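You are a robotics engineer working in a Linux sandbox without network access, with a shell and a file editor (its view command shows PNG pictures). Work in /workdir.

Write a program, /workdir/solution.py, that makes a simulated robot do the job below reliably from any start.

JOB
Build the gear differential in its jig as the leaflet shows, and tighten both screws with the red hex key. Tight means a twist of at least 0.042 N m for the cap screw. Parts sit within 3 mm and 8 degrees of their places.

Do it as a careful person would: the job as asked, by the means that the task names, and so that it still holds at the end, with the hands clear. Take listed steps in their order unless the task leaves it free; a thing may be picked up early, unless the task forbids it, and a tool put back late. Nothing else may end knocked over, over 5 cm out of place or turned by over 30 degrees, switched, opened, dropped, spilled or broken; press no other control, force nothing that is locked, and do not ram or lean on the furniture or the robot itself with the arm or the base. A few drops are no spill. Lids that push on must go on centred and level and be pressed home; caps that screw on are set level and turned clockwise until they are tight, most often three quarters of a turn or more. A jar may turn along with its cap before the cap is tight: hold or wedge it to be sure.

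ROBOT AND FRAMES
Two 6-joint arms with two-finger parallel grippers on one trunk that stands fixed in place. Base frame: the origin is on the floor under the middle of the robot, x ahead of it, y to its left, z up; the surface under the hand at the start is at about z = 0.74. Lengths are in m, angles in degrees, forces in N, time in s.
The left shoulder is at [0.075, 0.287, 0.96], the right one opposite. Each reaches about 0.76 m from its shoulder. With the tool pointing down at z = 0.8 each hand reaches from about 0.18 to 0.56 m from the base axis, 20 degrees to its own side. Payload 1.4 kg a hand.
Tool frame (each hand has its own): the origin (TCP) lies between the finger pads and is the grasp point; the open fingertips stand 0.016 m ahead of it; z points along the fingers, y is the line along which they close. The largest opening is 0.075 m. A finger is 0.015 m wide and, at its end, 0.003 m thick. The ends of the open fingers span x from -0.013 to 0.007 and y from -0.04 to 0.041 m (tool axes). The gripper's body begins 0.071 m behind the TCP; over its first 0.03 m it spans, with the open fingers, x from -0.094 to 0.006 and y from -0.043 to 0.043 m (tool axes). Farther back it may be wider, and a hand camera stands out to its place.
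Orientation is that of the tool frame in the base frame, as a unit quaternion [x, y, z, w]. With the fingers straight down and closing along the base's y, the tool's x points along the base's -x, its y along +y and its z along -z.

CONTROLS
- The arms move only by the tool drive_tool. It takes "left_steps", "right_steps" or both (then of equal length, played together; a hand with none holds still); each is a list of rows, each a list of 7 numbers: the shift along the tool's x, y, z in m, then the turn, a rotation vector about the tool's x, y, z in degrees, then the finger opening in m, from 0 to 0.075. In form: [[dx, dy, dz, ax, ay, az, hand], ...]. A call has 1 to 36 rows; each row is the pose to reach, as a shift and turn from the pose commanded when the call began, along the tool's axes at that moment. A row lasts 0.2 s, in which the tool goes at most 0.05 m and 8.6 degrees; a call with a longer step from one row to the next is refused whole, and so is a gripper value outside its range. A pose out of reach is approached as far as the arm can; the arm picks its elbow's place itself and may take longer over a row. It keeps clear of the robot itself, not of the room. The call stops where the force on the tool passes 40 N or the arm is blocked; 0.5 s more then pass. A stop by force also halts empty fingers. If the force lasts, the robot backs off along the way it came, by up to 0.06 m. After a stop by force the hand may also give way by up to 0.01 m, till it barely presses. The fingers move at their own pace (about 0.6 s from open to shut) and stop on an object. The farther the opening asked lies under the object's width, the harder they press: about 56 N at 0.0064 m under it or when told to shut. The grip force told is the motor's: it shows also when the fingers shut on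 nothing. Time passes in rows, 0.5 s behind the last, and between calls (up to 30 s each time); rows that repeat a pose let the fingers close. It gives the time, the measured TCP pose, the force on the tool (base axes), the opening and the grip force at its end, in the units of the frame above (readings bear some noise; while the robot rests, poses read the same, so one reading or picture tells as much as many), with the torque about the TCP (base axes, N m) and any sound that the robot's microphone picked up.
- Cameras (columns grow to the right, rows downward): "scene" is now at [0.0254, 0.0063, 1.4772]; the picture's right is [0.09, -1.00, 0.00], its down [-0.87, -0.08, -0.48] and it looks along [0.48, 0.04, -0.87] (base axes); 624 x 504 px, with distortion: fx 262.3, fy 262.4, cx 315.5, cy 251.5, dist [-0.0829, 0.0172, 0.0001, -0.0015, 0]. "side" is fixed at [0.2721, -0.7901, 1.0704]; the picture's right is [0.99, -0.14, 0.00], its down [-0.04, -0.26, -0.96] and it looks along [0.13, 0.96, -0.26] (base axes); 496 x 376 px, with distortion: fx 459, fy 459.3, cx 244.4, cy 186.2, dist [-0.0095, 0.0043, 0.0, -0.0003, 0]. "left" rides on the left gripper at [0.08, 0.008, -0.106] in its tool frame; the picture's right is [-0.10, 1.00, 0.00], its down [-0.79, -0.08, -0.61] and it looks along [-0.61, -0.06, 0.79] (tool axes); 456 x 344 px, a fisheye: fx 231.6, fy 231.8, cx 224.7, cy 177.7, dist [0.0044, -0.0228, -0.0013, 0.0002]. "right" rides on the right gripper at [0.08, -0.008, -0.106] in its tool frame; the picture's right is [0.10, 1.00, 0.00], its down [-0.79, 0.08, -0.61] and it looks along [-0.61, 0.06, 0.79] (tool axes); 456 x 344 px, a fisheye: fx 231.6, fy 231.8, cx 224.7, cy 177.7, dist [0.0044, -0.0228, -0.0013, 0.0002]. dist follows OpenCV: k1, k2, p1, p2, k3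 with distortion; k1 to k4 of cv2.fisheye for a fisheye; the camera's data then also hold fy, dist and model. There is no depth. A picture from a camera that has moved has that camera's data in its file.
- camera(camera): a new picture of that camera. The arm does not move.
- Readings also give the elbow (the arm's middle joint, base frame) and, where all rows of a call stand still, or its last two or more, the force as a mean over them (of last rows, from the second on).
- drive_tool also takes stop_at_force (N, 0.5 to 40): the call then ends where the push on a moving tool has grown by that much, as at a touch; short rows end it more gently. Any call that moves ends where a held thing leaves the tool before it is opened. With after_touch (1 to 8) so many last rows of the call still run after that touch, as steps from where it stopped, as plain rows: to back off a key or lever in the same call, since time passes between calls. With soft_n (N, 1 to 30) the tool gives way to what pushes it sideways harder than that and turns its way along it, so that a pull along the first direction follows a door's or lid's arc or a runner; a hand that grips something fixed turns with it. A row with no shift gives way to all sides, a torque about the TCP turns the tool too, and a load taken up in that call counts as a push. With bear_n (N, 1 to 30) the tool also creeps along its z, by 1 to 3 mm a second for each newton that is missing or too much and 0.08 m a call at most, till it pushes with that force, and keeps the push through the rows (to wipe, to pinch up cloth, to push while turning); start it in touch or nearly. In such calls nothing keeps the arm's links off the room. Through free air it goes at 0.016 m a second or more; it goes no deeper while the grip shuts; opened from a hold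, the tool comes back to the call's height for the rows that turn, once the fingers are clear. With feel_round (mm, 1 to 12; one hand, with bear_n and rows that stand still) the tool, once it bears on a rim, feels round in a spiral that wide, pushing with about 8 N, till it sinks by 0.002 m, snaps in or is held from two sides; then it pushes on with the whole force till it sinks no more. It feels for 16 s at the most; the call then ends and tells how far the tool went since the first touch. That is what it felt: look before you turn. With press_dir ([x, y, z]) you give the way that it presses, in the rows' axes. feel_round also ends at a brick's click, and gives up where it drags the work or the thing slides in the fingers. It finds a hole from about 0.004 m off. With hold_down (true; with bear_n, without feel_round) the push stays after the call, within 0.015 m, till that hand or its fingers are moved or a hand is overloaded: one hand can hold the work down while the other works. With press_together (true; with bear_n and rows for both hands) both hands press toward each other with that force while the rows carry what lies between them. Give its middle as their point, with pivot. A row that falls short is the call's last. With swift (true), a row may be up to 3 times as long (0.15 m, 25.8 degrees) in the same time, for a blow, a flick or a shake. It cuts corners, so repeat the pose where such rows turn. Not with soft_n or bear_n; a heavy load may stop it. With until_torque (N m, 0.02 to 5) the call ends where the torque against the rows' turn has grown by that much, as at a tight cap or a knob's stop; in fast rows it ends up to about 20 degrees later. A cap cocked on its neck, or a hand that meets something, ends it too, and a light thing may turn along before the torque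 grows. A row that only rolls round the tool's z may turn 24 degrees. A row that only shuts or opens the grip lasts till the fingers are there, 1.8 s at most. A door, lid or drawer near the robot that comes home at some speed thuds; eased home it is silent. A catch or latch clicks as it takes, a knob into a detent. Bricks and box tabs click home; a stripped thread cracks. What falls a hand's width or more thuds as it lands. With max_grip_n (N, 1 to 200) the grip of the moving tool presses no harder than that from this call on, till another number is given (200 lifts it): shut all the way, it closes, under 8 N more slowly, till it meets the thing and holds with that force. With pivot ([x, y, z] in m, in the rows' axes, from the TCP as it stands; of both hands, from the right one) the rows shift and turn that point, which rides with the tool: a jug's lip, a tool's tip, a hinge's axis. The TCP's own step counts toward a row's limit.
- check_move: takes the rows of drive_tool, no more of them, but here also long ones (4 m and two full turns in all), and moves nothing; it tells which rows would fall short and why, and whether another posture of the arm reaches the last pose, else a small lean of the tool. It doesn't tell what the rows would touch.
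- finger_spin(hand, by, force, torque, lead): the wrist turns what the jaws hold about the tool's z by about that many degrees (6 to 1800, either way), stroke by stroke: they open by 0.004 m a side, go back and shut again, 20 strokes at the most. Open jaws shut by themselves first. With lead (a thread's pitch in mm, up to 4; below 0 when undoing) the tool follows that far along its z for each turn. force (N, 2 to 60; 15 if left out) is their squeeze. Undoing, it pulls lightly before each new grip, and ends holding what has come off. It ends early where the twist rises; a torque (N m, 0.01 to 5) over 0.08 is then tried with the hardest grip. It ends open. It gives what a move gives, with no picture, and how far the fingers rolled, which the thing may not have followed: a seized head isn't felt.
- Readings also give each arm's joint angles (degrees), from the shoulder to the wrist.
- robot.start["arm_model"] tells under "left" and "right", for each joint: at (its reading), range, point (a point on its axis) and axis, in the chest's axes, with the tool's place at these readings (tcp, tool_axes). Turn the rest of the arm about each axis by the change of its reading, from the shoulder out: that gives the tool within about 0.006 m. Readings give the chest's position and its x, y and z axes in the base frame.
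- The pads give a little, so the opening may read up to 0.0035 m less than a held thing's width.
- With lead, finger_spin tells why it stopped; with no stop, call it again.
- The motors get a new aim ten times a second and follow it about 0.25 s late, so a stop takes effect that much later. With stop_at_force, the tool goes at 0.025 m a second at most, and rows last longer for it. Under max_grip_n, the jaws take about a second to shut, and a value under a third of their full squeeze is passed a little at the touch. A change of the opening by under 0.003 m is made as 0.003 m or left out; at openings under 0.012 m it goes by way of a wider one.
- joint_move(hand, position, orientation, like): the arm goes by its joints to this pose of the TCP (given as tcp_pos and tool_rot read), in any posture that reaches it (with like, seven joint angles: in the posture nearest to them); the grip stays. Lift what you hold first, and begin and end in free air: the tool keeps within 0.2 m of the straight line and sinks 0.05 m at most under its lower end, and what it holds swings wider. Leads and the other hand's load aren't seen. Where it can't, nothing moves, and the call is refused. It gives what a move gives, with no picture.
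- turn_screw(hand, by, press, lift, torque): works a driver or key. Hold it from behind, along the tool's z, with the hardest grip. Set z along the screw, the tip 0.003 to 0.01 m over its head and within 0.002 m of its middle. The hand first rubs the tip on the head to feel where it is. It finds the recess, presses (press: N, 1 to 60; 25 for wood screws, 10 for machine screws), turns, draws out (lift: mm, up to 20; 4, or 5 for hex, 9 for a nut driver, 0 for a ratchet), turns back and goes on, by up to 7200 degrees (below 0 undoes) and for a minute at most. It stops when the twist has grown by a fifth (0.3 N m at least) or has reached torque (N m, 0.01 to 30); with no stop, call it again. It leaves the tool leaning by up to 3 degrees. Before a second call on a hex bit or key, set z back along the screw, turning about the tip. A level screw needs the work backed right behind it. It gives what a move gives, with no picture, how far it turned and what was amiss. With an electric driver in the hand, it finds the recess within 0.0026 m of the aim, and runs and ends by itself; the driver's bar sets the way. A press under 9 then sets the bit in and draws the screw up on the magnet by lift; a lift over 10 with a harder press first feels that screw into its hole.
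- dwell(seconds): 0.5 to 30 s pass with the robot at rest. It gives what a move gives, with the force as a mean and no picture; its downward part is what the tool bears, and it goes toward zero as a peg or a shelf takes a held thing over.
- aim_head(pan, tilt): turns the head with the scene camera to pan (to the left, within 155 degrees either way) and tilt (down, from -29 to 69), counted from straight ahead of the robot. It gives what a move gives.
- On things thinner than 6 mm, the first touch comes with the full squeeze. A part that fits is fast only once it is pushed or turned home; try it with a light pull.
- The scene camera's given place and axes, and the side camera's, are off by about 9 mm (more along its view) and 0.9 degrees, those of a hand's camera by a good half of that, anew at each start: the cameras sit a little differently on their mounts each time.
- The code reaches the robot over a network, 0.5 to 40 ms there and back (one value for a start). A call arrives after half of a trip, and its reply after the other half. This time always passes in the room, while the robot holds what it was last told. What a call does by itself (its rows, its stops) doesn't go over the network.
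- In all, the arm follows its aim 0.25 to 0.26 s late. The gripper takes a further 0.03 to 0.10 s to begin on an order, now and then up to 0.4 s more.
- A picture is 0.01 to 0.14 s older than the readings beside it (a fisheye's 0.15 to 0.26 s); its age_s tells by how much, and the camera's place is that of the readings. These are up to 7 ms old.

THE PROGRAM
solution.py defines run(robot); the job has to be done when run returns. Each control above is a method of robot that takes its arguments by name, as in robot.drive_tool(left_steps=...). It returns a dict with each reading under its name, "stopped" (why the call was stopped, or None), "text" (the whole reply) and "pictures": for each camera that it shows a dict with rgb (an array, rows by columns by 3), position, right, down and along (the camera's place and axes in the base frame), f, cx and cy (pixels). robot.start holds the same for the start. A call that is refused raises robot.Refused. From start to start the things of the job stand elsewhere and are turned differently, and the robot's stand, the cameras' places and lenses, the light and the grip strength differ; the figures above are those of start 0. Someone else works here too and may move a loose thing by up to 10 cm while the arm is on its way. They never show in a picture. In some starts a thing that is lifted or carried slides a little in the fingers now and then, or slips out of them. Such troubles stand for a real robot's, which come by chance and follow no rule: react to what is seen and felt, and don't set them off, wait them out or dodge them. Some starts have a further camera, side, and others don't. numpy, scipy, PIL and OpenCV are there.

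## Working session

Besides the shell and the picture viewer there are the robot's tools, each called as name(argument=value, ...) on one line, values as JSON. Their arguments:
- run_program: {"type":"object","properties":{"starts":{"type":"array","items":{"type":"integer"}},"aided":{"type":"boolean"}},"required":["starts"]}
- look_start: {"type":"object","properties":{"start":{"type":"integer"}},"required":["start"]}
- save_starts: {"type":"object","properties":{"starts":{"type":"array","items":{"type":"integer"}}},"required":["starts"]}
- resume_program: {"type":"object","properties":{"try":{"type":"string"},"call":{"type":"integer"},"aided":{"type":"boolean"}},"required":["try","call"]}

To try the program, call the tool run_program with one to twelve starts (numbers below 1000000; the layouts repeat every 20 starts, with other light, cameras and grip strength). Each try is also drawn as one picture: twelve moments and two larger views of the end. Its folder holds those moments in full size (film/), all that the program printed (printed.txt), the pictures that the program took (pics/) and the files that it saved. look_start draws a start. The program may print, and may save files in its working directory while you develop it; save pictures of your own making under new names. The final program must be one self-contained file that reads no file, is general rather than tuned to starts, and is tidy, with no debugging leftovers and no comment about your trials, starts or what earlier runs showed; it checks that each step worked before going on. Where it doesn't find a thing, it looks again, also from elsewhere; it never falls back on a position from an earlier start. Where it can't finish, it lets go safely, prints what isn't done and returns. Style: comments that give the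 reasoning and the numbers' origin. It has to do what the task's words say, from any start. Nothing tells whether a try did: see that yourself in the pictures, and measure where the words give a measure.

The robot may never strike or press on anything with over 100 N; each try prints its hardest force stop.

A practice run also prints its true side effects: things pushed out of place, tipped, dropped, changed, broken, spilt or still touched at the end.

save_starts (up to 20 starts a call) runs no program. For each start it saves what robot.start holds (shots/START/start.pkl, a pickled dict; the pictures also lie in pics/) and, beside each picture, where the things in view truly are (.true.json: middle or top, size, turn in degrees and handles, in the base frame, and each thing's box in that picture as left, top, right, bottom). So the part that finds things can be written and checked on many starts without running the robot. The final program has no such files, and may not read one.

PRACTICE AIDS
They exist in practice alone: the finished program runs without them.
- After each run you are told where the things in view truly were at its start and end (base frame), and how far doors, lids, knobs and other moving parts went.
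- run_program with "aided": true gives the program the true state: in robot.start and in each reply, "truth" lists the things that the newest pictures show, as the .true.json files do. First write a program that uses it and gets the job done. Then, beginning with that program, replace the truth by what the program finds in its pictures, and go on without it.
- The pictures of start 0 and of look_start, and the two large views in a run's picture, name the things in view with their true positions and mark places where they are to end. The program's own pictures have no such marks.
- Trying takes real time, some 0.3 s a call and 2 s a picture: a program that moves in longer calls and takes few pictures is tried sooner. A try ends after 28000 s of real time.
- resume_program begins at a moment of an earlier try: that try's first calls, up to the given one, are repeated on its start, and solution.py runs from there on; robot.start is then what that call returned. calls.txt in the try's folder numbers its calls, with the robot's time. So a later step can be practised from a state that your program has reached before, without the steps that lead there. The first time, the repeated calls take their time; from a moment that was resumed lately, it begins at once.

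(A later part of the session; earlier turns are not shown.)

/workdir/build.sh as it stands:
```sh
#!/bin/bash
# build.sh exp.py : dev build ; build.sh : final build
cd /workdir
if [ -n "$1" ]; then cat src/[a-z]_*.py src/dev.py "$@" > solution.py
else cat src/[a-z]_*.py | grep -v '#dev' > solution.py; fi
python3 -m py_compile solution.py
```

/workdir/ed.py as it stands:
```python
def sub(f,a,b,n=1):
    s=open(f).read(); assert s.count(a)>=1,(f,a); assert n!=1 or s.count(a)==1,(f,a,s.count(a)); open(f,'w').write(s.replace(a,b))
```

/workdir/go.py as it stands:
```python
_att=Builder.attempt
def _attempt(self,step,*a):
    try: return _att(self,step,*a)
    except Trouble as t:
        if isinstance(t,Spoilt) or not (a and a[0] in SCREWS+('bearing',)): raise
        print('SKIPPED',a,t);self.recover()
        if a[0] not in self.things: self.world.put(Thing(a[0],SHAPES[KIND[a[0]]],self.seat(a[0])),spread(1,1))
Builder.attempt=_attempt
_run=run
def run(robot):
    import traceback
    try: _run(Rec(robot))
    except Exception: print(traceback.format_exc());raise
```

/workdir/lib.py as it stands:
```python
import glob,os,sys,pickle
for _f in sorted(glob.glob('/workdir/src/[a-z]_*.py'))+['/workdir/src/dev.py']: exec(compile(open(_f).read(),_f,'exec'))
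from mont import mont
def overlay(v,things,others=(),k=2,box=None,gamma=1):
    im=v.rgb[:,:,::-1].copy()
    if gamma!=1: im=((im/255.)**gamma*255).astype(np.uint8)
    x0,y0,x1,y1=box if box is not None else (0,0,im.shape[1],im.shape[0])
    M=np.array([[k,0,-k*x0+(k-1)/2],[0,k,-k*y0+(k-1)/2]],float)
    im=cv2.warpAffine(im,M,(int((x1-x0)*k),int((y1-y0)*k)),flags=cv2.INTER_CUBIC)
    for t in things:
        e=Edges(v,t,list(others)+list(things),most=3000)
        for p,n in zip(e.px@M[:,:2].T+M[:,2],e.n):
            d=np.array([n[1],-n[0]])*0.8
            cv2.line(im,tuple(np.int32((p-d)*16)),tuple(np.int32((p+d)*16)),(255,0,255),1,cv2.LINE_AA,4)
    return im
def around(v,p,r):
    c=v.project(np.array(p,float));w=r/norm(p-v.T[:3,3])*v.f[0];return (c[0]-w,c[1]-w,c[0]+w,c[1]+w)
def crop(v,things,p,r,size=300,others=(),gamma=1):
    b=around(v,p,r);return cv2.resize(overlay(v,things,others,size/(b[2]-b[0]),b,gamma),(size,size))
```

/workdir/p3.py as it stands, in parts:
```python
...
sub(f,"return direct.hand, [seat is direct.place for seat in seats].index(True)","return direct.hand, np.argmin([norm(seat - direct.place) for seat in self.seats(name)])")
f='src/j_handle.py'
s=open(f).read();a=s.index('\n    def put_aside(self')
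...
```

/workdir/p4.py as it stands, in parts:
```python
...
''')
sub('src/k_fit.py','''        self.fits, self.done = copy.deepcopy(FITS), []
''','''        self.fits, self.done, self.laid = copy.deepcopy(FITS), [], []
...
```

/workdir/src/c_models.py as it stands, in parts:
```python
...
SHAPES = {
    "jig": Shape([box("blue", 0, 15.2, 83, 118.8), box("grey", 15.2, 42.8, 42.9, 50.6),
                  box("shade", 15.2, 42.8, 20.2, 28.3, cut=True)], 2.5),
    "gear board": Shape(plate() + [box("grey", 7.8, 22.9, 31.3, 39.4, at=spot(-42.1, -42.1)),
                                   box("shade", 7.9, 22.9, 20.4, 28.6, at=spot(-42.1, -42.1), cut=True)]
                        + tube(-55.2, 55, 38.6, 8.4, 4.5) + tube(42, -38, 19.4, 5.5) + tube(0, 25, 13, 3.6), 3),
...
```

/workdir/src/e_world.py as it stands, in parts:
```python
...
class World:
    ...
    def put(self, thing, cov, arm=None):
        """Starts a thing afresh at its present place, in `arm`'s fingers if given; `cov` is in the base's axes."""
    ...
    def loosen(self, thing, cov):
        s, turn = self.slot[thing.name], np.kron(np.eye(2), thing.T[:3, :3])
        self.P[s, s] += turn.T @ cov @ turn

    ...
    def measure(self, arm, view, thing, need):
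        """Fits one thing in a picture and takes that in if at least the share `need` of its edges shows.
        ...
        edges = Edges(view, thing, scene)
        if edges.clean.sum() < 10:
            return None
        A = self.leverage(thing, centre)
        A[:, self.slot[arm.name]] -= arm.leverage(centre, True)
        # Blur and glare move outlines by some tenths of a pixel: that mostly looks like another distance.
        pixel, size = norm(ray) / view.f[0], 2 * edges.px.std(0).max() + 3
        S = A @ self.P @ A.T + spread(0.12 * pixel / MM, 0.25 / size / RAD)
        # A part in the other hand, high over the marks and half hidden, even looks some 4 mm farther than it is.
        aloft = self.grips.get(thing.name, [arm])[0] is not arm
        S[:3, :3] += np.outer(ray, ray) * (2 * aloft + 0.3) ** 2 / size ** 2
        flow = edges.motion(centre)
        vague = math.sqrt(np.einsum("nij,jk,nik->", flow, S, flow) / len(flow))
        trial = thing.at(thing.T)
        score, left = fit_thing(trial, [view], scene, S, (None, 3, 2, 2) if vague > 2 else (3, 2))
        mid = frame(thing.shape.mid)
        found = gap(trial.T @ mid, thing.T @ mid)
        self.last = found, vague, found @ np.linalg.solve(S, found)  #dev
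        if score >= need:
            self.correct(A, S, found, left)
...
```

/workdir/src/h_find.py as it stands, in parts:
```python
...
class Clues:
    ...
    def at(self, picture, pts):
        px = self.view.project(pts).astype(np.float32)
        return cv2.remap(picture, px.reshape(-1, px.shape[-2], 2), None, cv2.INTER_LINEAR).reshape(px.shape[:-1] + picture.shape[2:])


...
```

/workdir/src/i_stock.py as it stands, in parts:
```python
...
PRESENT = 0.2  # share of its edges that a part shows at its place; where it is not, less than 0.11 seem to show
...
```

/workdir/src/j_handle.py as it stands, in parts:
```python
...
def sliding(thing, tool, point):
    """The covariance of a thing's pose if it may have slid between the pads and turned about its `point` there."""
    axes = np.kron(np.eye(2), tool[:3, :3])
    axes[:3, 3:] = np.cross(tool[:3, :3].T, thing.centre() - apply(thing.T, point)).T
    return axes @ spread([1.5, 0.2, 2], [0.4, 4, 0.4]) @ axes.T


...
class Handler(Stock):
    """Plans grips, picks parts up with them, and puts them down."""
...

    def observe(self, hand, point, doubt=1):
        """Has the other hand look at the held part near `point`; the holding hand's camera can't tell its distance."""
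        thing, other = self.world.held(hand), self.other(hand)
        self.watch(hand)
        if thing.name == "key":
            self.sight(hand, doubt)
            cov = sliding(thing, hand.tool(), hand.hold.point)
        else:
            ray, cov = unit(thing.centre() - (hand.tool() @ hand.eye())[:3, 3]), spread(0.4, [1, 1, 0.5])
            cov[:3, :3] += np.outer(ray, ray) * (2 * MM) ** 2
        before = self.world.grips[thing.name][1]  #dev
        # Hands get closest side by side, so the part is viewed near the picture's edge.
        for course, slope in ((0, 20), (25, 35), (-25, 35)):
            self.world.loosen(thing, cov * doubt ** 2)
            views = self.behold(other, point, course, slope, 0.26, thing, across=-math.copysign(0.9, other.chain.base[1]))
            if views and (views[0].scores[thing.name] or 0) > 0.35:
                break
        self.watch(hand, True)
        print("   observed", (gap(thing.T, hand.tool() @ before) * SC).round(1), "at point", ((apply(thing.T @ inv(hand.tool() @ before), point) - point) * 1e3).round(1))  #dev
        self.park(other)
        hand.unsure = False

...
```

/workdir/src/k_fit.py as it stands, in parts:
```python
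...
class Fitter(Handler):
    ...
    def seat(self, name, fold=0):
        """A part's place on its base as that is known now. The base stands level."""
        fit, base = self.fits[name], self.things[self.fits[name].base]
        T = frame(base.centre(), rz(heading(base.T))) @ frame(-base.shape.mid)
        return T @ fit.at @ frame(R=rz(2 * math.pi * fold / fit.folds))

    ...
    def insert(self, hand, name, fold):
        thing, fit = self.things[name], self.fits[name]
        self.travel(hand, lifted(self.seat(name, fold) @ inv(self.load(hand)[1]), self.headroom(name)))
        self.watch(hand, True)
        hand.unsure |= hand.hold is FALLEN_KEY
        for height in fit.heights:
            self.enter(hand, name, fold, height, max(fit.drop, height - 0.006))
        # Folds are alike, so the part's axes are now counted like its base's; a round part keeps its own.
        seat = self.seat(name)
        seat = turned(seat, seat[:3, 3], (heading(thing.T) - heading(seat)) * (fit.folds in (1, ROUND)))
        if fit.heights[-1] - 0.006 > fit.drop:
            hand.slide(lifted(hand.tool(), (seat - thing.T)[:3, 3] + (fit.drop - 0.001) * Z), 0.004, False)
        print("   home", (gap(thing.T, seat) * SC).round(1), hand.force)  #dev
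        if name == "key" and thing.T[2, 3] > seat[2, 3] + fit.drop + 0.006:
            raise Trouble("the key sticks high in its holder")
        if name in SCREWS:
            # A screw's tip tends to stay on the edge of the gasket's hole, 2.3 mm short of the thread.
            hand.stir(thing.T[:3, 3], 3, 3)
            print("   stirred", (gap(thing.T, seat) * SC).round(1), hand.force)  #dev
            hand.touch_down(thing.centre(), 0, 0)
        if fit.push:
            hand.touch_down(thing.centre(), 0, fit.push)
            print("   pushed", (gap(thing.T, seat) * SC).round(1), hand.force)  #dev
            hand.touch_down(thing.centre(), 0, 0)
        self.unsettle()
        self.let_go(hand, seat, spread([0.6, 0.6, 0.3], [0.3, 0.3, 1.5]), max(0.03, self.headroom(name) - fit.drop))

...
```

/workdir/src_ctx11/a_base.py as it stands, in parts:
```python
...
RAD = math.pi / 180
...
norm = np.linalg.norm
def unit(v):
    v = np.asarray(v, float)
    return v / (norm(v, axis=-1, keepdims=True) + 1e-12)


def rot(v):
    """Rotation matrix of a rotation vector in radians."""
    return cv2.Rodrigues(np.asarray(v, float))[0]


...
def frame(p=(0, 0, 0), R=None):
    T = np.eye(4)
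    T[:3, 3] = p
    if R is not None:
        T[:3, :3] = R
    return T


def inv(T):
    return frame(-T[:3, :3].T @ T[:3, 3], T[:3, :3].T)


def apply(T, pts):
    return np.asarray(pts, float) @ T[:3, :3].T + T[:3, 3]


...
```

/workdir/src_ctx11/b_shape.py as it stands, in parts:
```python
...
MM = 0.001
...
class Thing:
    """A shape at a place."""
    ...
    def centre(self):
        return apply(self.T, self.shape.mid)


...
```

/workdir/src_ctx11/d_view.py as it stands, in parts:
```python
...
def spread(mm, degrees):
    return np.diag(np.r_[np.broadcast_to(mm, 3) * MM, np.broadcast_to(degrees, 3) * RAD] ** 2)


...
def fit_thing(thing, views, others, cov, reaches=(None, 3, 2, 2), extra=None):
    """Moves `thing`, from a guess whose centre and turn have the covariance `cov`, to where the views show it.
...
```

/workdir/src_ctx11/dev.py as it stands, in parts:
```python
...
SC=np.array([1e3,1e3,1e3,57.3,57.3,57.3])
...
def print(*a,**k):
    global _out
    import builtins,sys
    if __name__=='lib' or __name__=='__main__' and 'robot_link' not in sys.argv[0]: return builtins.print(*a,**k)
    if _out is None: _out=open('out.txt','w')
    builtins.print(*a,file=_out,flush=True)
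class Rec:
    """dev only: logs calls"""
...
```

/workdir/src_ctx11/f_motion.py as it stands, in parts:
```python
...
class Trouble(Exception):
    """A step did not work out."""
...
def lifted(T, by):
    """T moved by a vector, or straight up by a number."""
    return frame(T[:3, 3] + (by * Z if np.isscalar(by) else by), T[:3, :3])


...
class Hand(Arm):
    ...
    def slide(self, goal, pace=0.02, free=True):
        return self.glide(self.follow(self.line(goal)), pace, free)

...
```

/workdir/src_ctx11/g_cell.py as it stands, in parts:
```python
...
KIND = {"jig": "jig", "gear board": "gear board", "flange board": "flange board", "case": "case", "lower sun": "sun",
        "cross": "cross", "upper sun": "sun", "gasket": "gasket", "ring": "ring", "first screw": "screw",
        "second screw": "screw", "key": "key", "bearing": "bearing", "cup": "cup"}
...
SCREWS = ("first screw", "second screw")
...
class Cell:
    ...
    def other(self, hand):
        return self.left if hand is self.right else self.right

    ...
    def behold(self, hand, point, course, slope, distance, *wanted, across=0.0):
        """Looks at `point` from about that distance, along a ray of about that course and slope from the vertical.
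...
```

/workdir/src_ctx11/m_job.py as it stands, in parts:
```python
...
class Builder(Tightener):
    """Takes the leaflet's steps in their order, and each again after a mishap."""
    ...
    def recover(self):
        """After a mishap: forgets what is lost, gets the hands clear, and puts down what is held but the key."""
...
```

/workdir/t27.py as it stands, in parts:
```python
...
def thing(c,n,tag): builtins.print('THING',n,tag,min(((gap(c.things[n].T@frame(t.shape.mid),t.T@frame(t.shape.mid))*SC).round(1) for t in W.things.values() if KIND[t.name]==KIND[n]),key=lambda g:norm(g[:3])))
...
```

```bash
cd /workdir && grep -n "def look(" -A40 src/g_cell.py | cut -d- -f2-; grep -n "def behold" -A36 src/g_cell.py | cut -d- -f2-; grep -n "def put\b" -A22 src/e_world.py | cut -d- -f2-; grep -n "PATIENCE\|deadline" src/*.py; python3 ks.py 040_start174 20 40 | cut -c1-150; awk '/^plan key/{on=1} on' runs/040_start174/out.txt | grep -E "creep|crept" | tr '\n' ';' | cut -c1-1500
```

```text
82:    def look(self, hand, *wanted):
        """Takes a picture, finds its camera by the firm things, then measures the wanted ones. Returns the view."""
        view, world = self.picture(hand), self.world
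        eye = world.slot[hand.name].start + 12
        if world.P.diagonal()[eye:eye + 3].max() > (0.6 * MM) ** 2 and not world.held(hand):
            world.measure(hand, view, hand.body()[0], 0.4)
        away = {self.things[name]: norm(self.things[name].centre() - view.T[:3, 3]) for name in self.firm}
        firm = [t for t in away if t not in wanted and (t.name in MARKS or away[t] < 0.26)]
        firm.sort(key=lambda t: away[t] / math.sqrt(t.shape.radius))
        view.last = {}  #dev
        before, scores = world.state(), self.steady(hand, view, firm)
        # A poor match may mean that the arm is farther off than was thought, so it gets a wider search.
        if mean(scores) < 0.55:
            first = world.state()
            world.restore(before)
            world.shake(hand)
            wider = self.steady(hand, view, firm)
            print("   relocate", scores and round(mean(scores), 2), round(mean(wider), 2))  #dev
            if mean(wider) > max(FIRM, mean(scores) + 0.1):
                scores = wider
            else:
                world.restore(first)
        view.scores, view.steady = scores, max(scores.values(), default=0) >= FIRM
        # The boards lie loose, so one that fails to match where the jig does may have been pushed.
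        for board in (t for t in firm if scores.get(t.name, 1) < 0.25 and t.name in MARKS and scores.get("jig", 0) > 0.55):
            before = world.state()
            world.loosen(board, spread([10, 10, 0], [0, 0, 5]))
            if (world.measure(hand, view, board, 0.6) or 0) < 0.6:
                world.restore(before)
            else: print("   BOARD MOVED", board.name, world.last[0] * SC)  #dev
        for thing in wanted:
            world.last = None  #dev
            scores[thing.name] = world.measure(hand, view, thing, 0.28 if view.steady else 0.5)
            view.last[thing.name] = world.last  #dev
        view.T, view.own, view.cache = hand.tool() @ hand.eye(), world.scene(hand)[len(self.things):], {}
        dev_look(self, hand, view, wanted)  #dev
        return view

    def limbs(self, hand, q):
        pts = hand.chain.links(q + hand.bend(q, hand.fix))[1]
        pts[0] = pts[0] - 0.16 * Z  # the shoulder stands on a post
213:    def behold(self, hand, point, course, slope, distance, *wanted, across=0.0):
        """Looks at `point` from about that distance, along a ray of about that course and slope from the vertical.

        The point comes to lie 22 degrees above the picture's middle, clear of the fingers; `across` is the tangent
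        of an angle by which it, and the ray, go to the side. Returns the view in a list, which is empty if there is
        no such view or its camera's place stays unknown.
        """
        eye = hand.eye()
        ray = eye[:3, :3] @ unit([across, -0.4, 1])
        changes = itertools.product(range(-120, 121, 20), range(-30, 31, 10), (0, 0.025, 0.05, 0.09), (0, -20, 20))
        blocks = [t for t in [*self.things.values(), *self.other(hand).body()] if t.distance(point) > 0.025]
        refusals = 0
        for turn, lean, farther, side in sorted(changes, key=lambda c: norm(np.array(c) / [40, 15, 0.03, 15])):
            T = pointing(point, course + turn, slope + lean - 15, side) @ frame(-eye[:3, 3] - ray * (distance + farther))
            q, camera = hand.joints_for(T, 6 * RAD), apply(T, eye[:3, 3])
            if (q is not None and refusals < 3 and q[3] > 0
                    and self.room(hand, q, SHAPES["open"], self.load(hand), far=0.025) >= 0.025
                    and trace(blocks, camera, unit(point - camera)[None])[0][0] > distance + farther - 0.03):
                hand.jaws = hand.jaws if self.world.held(hand) else 0.075
                self.dbg = turn, lean, farther, side, (q / RAD).round()  #dev
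                if not self.travel(hand, T, False):
                    refusals += 1
                    continue
                view = self.look(hand, *wanted)
                return [view] if view.steady else []
        return []
92:    def put(self, thing, cov, arm=None):
        """Starts a thing afresh at its present place, in `arm`'s fingers if given; `cov` is in the base's axes."""
        s, turn = self.slot[thing.name], np.kron(np.eye(2), thing.T[:3, :3])
        self.P[s], self.P[:, s] = 0, 0
        self.P[s, s] = turn.T @ cov @ turn
        self.things[thing.name] = thing
        self.grips.pop(thing.name, None)
        if arm:
            self.grips[thing.name] = arm, inv(arm.tool()) @ thing.T

    def loosen(self, thing, cov):
        s, turn = self.slot[thing.name], np.kron(np.eye(2), thing.T[:3, :3])
        self.P[s, s] += turn.T @ cov @ turn

    def forget(self, name):
        self.things.pop(name, None)
        self.grips.pop(name, None)

    def held(self, arm):
        return next((self.things[name] for name, (a, _) in self.grips.items() if a is arm), None)

    def shake(self, arm, size=1.0):
        """Widens the doubt about an arm's joint offsets and slack, so that a picture can set them right again."""
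src/g_cell.py:14:PATIENCE = 3000  # seconds after which the job is given up; without mishaps it takes about 2200
src/g_cell.py:55:        self.stand, self.deadline = STAND.copy(), PATIENCE
src/g_cell.py:62:        if self.world.time > self.deadline:
src/m_job.py:63:        self.deadline = self.world.time + 200
20 a468/469 t-3.2 s-0.8,-0.2 hv0.7,0.5,3.6 rd-0.6,-1.2,-1.4 OFF 0.5,-1.0,-0.1 |   c12/-39/0 r72/-71/1
21 a466/467 t-3.2 s-0.8,-0.2 hv0.6,0.3,3.0 rd-1.5,-0.5,-4.0 OFF -0.8,-0.3,-2.6 | -3.2,1.8,0.2 lag 1.1 c12/-156/0 r74/171/2
22 a466/467 t-3.4 s-0.8,-0.2 hv0.7,0.3,3.8 rd-1.7,-0.3,-3.8 OFF -0.8,-0.3,-2.5 | -3.4,1.9,0.0 lag 1.0 c11/87/0 r76/170/3
23 a466/466 t-3.6 s-0.8,-0.2 hv0.5,0.5,2.3 rd-1.4,-0.7,-3.6 OFF -0.6,-0.6,-2.4 | -3.1,1.9,-0.3 lag 1.2 c11/-32/0 r74/171/2
24 a468/468 t-3.7 s-0.8,-0.2 hv0.4,0.6,1.8 rd-1.4,0.1,-1.6 OFF -1.6,1.2,-0.2 |   c11/-31/0 r70/-72/3
25 a468/469 t-3.8 s-0.8,-0.2 hv0.5,0.2,1.9 rd-0.5,-1.0,-3.5 OFF -0.7,-0.3,-2.3 | -3.2,1.8,-0.4 lag 1.0 c11/-153/0 r72/170/2
26 a466/466 t-3.9 s-0.8,-0.2 hv0.5,0.5,2.9 rd-1.5,-0.8,-3.8 OFF -0.7,-0.2,-2.5 | -3.1,1.6,-0.0 lag 1.3 c11/88/0 r75/172/3
27 a468/469 t-4.1 s-0.8,-0.2 hv0.5,0.5,2.9 rd-0.5,-1.0,-1.3 OFF 0.5,-0.7,-0.0 |   c11/88/0 r69/-70/2
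28 a468/469 t-4.1 s-0.8,-0.2 hv0.7,0.6,3.4 rd-1.0,-0.7,-3.9 OFF -0.8,-0.0,-2.4 | -3.0,1.5,0.1 lag 1.1 c10/-34/0 r71/171/3
29 a466/468 t-4.3 s-0.8,-0.2 hv0.4,0.5,3.4 rd-1.8,-0.5,-3.9 OFF -0.8,-0.1,-2.5 | -1.8,0.3,-0.2 lag 2.5 c10/-98/0 r64/-125/3
=== CHECKPOINT first screw tight call 641 t 1018.6 real 1931 cpu 133 MB 302
observed [-2. -0.8 -1.2 -0. 0.4 -0.3] at point [-1.9 -0.8 -1.2]
observed [-0.9 -0.4 -0.1 -0.2 0.4 -0.1] at point [-0.7 -0.3 -0.1]
DEV ABORT
Traceback (most recent call last):
```

```bash
cd /workdir && cp -r src src_ctx12a && cat > e1.py <<'EOF'
from ed import sub
sub('src/j_handle.py','''    def observe(self, hand, point, doubt=1):''','''    def swivel(self, hand, view):
        """Turns the held key between the pads if the other hand's picture clearly asks for that.

        Its shaft can be so faint against the table that a fit finds it only from close by.
        """
        key, tool, scene = self.things["key"], hand.tool(), self.world.scene(self.other(hand))
        pivot, ray = apply(key.T, hand.hold.point), unit(key.centre() - view.T[:3, 3])
        cov = spread(0.8, 0.6) + sliding(key, tool, hand.hold.point) * 0.3 ** 2
        cov[:3, :3] += np.outer(ray, ray) * (3 * MM) ** 2
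        trials = [key.at(frame(pivot, rot(angle * RAD * tool[:3, 1])) @ frame(-pivot) @ key.T) for angle in range(-8, 9, 2)]
        scores = np.array([fit_thing(trial, [view], scene, cov)[0] for trial in trials])
        far = np.array([norm(np.cross((trial.T - key.T)[:3, 3], ray)) > 1.5 * MM for trial in trials])
        print("   swivel", scores.round(2), far * 1)  #dev
        if (scores * far).max() > max(0.45, (scores * ~far).max() + 0.04):
            best = trials[(scores * far).argmax()]
            key.T = lifted(best.T, ray * (ray @ (key.centre() - best.centre())))
            self.world.grips["key"] = hand, inv(tool) @ key.T

    def observe(self, hand, point, doubt=1):''')
sub('src/j_handle.py','''        # Hands get closest side by side, so the part is viewed near the picture's edge.
        for course, slope in ((0, 20), (25, 35), (-25, 35)):
            self.world.loosen(thing, cov * doubt ** 2)
            views = self.behold(other, point, course, slope, 0.26, thing, across=-math.copysign(0.9, other.chain.base[1]))
            if views and (views[0].scores[thing.name] or 0) > 0.35:
                break
''','''        best, afresh = 0, thing.name == "key" and doubt == 1
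        for course, slope in ((0, 20), (25, 35), (-25, 35)):
            if best < 0.35:
                self.world.loosen(thing, cov * doubt ** 2)
            # Hands get closest side by side, so the part is viewed near the picture's edge.
            for view in self.behold(other, point, course, slope, 0.26, across=-math.copysign(0.9, other.chain.base[1])):
                if afresh:
                    self.swivel(hand, view)
                best, view.cache = max(best, self.world.measure(other, view, thing, PRESENT) or 0), {}
                print("   seen %.2f" % best, self.world.last and (self.world.last[0] * SC).round(1))  #dev
            if best > (0.6 if afresh else 0.35):
                break
''')
sub('src/k_fit.py','''        if fit.heights[-1] - 0.006 > fit.drop:
            hand.slide(lifted(hand.tool(), (seat - thing.T)[:3, 3] + (fit.drop - 0.001) * Z), 0.004, False)
''','''        for slack in (0, 0.003) if fit.heights[-1] - 0.006 > fit.drop else ():
            if thing.T[2, 3] > seat[2, 3] + fit.drop + slack:
                hand.slide(lifted(hand.tool(), (seat - thing.T)[:3, 3] + (fit.drop - 0.001) * Z), 0.004, False)
''')
sub('src/k_fit.py','fit.drop + 0.006:\n            raise Trouble("the key sticks','fit.drop + 0.008:\n            raise Trouble("the key sticks')
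EOF
python3 e1.py; grep -n "^PRESENT" src/*.py; grep -n "def scene" -A8 src/e_world.py; grep -n "def picture" -A16 src/g_cell.py; grep -n "def correct" -A26 src/e_world.py
```

```text
src/i_stock.py:10:PRESENT = 0.2  # share of its edges that a part shows at its place; where it is not, less than 0.11 seem to show
174:    def scene(self, arm):
175-        """Everything that `arm`'s camera can see or that can hide something from it."""
176-        return list(self.things.values()) + [t for a in self.arms for t in a.body()[:1 if a is arm else 3]]
177-
178-    def orient(self, arm, view, marks):
179-        """Finds the camera roughly from all marks at once, while its place is too vague for any single one."""
180-        A = np.zeros((6, len(self.P)))
181-        A[:, self.slot[arm.name]] = arm.leverage(view.T[:3, 3], True)
182-        S = A @ self.P @ A.T
61:    def picture(self, hand):
62-        if self.world.time > self.deadline:
63-            raise Spoilt("it takes too long")
64-        view = View(self.robot.camera(camera=hand.name)["pictures"][hand.name])
65-        view.T = hand.tool() @ hand.eye()
66-        # The gripper's rails hide all below a third of a focal length; the lens's circle ends at 0.98.
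67-        y, x = np.indices(view.free.shape)
68-        view.free[(y > view.c[1] + 0.3 * view.f[1]) | (np.hypot(x - view.c[0], y - view.c[1]) > 0.96 * view.f[0])] = 0
69-        view.balance()
70-        return view
71-
72-    def steady(self, hand, view, firm):
73-        """Finds a picture's camera by firm things. Returns the share of its edges that each visible one shows."""
74-        view.T, scores = hand.tool() @ hand.eye(), {}
75-        if self.world.orient(hand, view, firm):
76-            for thing in firm:
77-                self.world.last = None  #dev
147:    def correct(self, A, S, found, left):
148-        """Takes in that the quantity A x, of covariance S, was `found`, with the covariance `left`."""
149-        K = self.P @ A.T @ np.linalg.inv(S)
150-        self.P -= K @ (S - left) @ K.T
151-        x = K @ found
152-        for arm in self.arms:
153-            arm.fix += x[self.slot[arm.name]]
154-        for name, thing in self.things.items():
155-            mid = frame(thing.shape.mid)
156-            step = mid @ nudge(np.eye(4), x[self.slot[name]]) @ inv(mid)
157-            thing.T = thing.T @ step
158-            if name in self.grips:
159-                self.grips[name] = self.grips[name][0], self.grips[name][1] @ step
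160-        self.carry()
161-
162-    def leverage(self, thing, about):
163-        """How the state shifts (at the point `about`) and turns a thing."""
164-        A = np.zeros((6, len(self.P)))
165-        if thing.name in self.slot:
166-            R = thing.T[:3, :3]
167-            A[:, self.slot[thing.name]] = np.block([[R, np.cross(R.T, about - thing.centre()).T], [0 * R, R]])
168-        arm = self.grips[thing.name][0] if thing.name in self.grips else next(
169-            (a for a in self.arms if thing.name == a.name + " fingers"), None)
170-        if arm:
171-            A[:, self.slot[arm.name]] = arm.leverage(about)
172-        return A
173-
```

```bash
cd /workdir && for r in 039 040; do echo run $r; for f in runs/${r}_start*/out.txt; do awk '/^plan/{p=$2} /observed/ && (p=="first"||p=="second"){print}' $f | sed 's/.*at point//' | tr '\n' ' '; done; echo; done; cat > e2.py <<'EOF'
from ed import sub
sub('src/j_handle.py','self.world.measure(other, view, thing, PRESENT) or 0','self.world.measure(other, view, thing, 0.28) or 0')
sub('src/e_world.py','''        # A part in the other hand, high over the marks and half hidden, even looks some 4 mm farther than it is.
        aloft = self.grips.get(thing.name, [arm])[0] is not arm
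        S[:3, :3] += np.outer(ray, ray) * (2 * aloft + 0.3) ** 2 / size ** 2
''','''        # A part in the other hand, high over the marks and half hidden, even looks some 6 mm farther than it is.
        aloft = self.grips.get(thing.name, [arm])[0] is not arm
        S[:3, :3] += np.outer(ray, ray) * ((0.3 / size) ** 2 + aloft * (8 * MM / norm(ray)) ** 2)
''')
EOF
python3 e2.py; cat mk.sh; sed -n 1,30p t27.py | cut -c1-200
```

```text
run 039
 [-0.4 -0.3  1.2]  [4.7 1.6 4.5]  [-1.3 -0.2  4.1]  [-2.   1.1  1.9]  [ 0.3  0.2 -0.5]  [0.4 1.2 1.9]  [-0.8  1.1  2.7]  [-1.3  0.7  1.6]  [-0.5  1.5  2.9]  [-3.2 -1.6  5.3]  [ 1.5 -2.2 -0.2]  [ 5.5  2.4 -5.2]  [ 1.  -1.7  0.1]  [ 0.4 -0.3  0.9]  [-0.1  0.4  0.4]  [ 0.1 -0.7  0. ]  [-0. -0. -0.]  [ 1.4  0.5 -1.8]  [-0.7 -0.5  2. ]  [ 0.4  0.  -0. ] 
run 040
 [-0.3 -0.3 -0.6]  [-1.4  0.1 -2.2]  [ 2.4 -0.2  3.3]  [-0.  -0.1 -0.1]  [ 0.2  0.3 -0.2]  [-2.2  1.   2. ]  [ 0.9 -0.4 -0.2] 
export OMP_NUM_THREADS=1 OPENBLAS_NUM_THREADS=1
(python3 t26.py $1 > /tmp/m1.txt 2>&1 & python3 t26.py $2 > /tmp/m2.txt 2>&1; wait); python3 mks.py
# kinematic mock with rendered hand pictures: python3 t27.py LAYOUT [event:name ...]  events: slide drop move
import lib
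from t23 import *
import builtins,traceback,time as _tm
G=lib.__dict__
class Mock:
    class Refused(Exception): pass
    def __init__(s,n,events):
        s.w=w=cell(n);s.start=w.robot.start;s.ev=events;s.rng=np.random.default_rng(n);s.H={h.name:h for h in w.hands}
        for h in w.hands: h.fix[:6]=s.rng.normal(0,.02,6);h.read(s.start)
        s.cmd={h.name:h.chain.fk(h.q) for h in w.hands};s.n=s.t=s.pics=0;s.truth={};s.held={};s.rays={};s.turn=0
    def reply(s):
        r={'stopped':None,'text':'','t':s.t};s.n+=1
        for n,h in s.H.items():
            T=h.chain.fk(h.q)
            r.update({n+'_tcp_pos':T[:3,3],n+'_tool_rot':Rotation.from_matrix(T[:3,:3]).as_quat(),n+'_joint angles':h.chain.reading(h.q),n+'_ft_force':[0,0,0],n+'_wrist_torque':[0,0,0],n+'_opening':h.
        return r
    def aim_head(s,**k): return s.reply()
    dwell=aim_head
    def camera(s,camera):
        p=dict(s.start['pictures'][camera]);s.pics+=1
        if camera!='scene':
            h=s.H[camera];v=View(p);v.T=np.eye(4)
            if camera not in s.rays: s.rays[camera]=v.rays(np.stack(np.meshgrid(np.arange(456),np.arange(260)),-1).reshape(-1,2))
            T=h.tool()@h.eye();im=np.zeros((344,456,3),np.float32)
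            im[:260]=trace(s.w.world.scene(h)+s.w.walls,T[:3,3],s.rays[camera]@T[:3,:3].T)[1].reshape(260,456,3)
            p['rgb']=(cv2.GaussianBlur(im,(0,0),.9)+s.rng.normal(0,1.5,im.shape)).clip(0,255).astype(np.uint8)
        return {'pictures':{camera:p}}
    def joint_move(s,hand,position,like,orientation):
        s.cmd[hand]=frame(position,Rotation.from_quat(orientation).as_matrix());s.t+=1;return s.reply()
```

```bash
cd /workdir && for r in $(ls runs | cut -c1-3 | sort -u | tail -22); do n=$(ls -d runs/${r}_* | wc -l); echo -n "$r n=$n: "; for f in runs/${r}_*/out.txt; do grep CHECKPOINT $f 2>/dev/null | tail -1 | awk '{for(i=1;i<=NF;i++){if($i=="t")t=$(i+1); if($i=="real")r=$(i+1)}; if(t>0) printf "%d/%.2f ", t, r/t}'; done; echo; done; ./build.sh go.py; (timeout 500 python3 t27.py 14 short 2>&1 | grep -E "swivel|seen|observed|CHECK|Trace|Error|trying|Stopped" | cut -c1-140 | tail -22)
```

```text
019 n=1: 510/0.25 
020 n=1: 475/0.02 
021 n=1: 501/0.21 
022 n=1: 443/0.13 
023 n=1: 970/0.84 
024 n=1: 
025 n=1: 1045/0.66 
026 n=1: 1187/0.33 
027 n=1: 1211/0.20 
028 n=1: 1067/0.05 
029 n=1: 1173/0.20 
030 n=1: 
031 n=5: 169/2.10 263/1.72 62/3.12 58/2.91 674/1.79 
032 n=6: 
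033 n=6: 1044/1.68 647/1.70 2072/1.63 1150/1.76 56/2.59 231/1.77 
034 n=1: 
035 n=1: 
036 n=8: 4941/1.97 1845/2.12 220/2.35 3513/1.98 2634/2.05 1862/2.07 4122/2.07 2514/2.03 
037 n=10: 1917/2.01 2477/1.82 2508/2.07 1045/1.77 327/1.95 450/2.08 1183/1.98 65/3.49 1229/1.80 2117/1.78 
038 n=12: 1055/2.10 1132/2.08 802/2.30 219/2.90 1003/2.24 738/2.06 468/2.33 377/2.34 1146/2.22 489/2.29 842/2.09 1063/2.17 
039 n=12: 2346/1.45 2431/1.56 1907/1.45 1928/1.53 1178/1.49 2005/1.53 1082/1.52 1758/1.60 2322/1.61 2697/1.61 2388/1.35 1835/1.54 
040 n=12: 914/1.80 686/1.82 687/1.77 1137/1.77 985/1.88 643/1.73 1018/1.90 546/1.84 884/1.70 614/1.64 592/1.65 481/1.93 
   swivel [0.91 0.89 0.9  0.9  0.89 0.9  0.9  0.91 0.9 ] [0 0 0 0 0 0 0 0 0]
   seen 0.89 [ 0.3 -0.4 -0.4  0.1  0.2  0.2]
   observed [0.1 0.1 0.1 0.1 0.2 0.2] at point [0.2 0.1 0.1]
   seen 0.92 [ 0.2 -0.3 -0.2 -0.  -0.   0.1]
   observed [ 0.  -0.   0.1 -0.  -0.   0. ] at point [ 0.  -0.   0.1]
```

```bash
cd /workdir && cat > exp42.py <<'EOF'
_steps0=Builder.steps
def _steps(self): return [s for s in _steps0(self) if s[0]!='first screw tight']
Builder.steps=_steps
_run=run
def run(robot):
    import traceback
    try: _run(Rec(robot))
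    except SystemError: pass
    except Exception: print(traceback.format_exc());raise
_put=Rec.put
def _put2(s,name,k,r):
    _put(s,name,k,r)
    if s.t>2250: print('DEV ABORT');raise SystemError('too long')
Rec.put=_put2
_att=Builder.attempt
def _attempt(self,step,*a):
    try: return _att(self,step,*a)
    except Trouble as t:
        if isinstance(t,Spoilt) or not (a and a[0] in SCREWS+('bearing',)): raise
        print('SKIPPED',a,t);self.recover()
        if a[0] not in self.things: self.world.put(Thing(a[0],SHAPES[KIND[a[0]]],self.seat(a[0])),spread(1,1))
Builder.attempt=_attempt
EOF
./build.sh exp42.py
```

```text
(no output)
```

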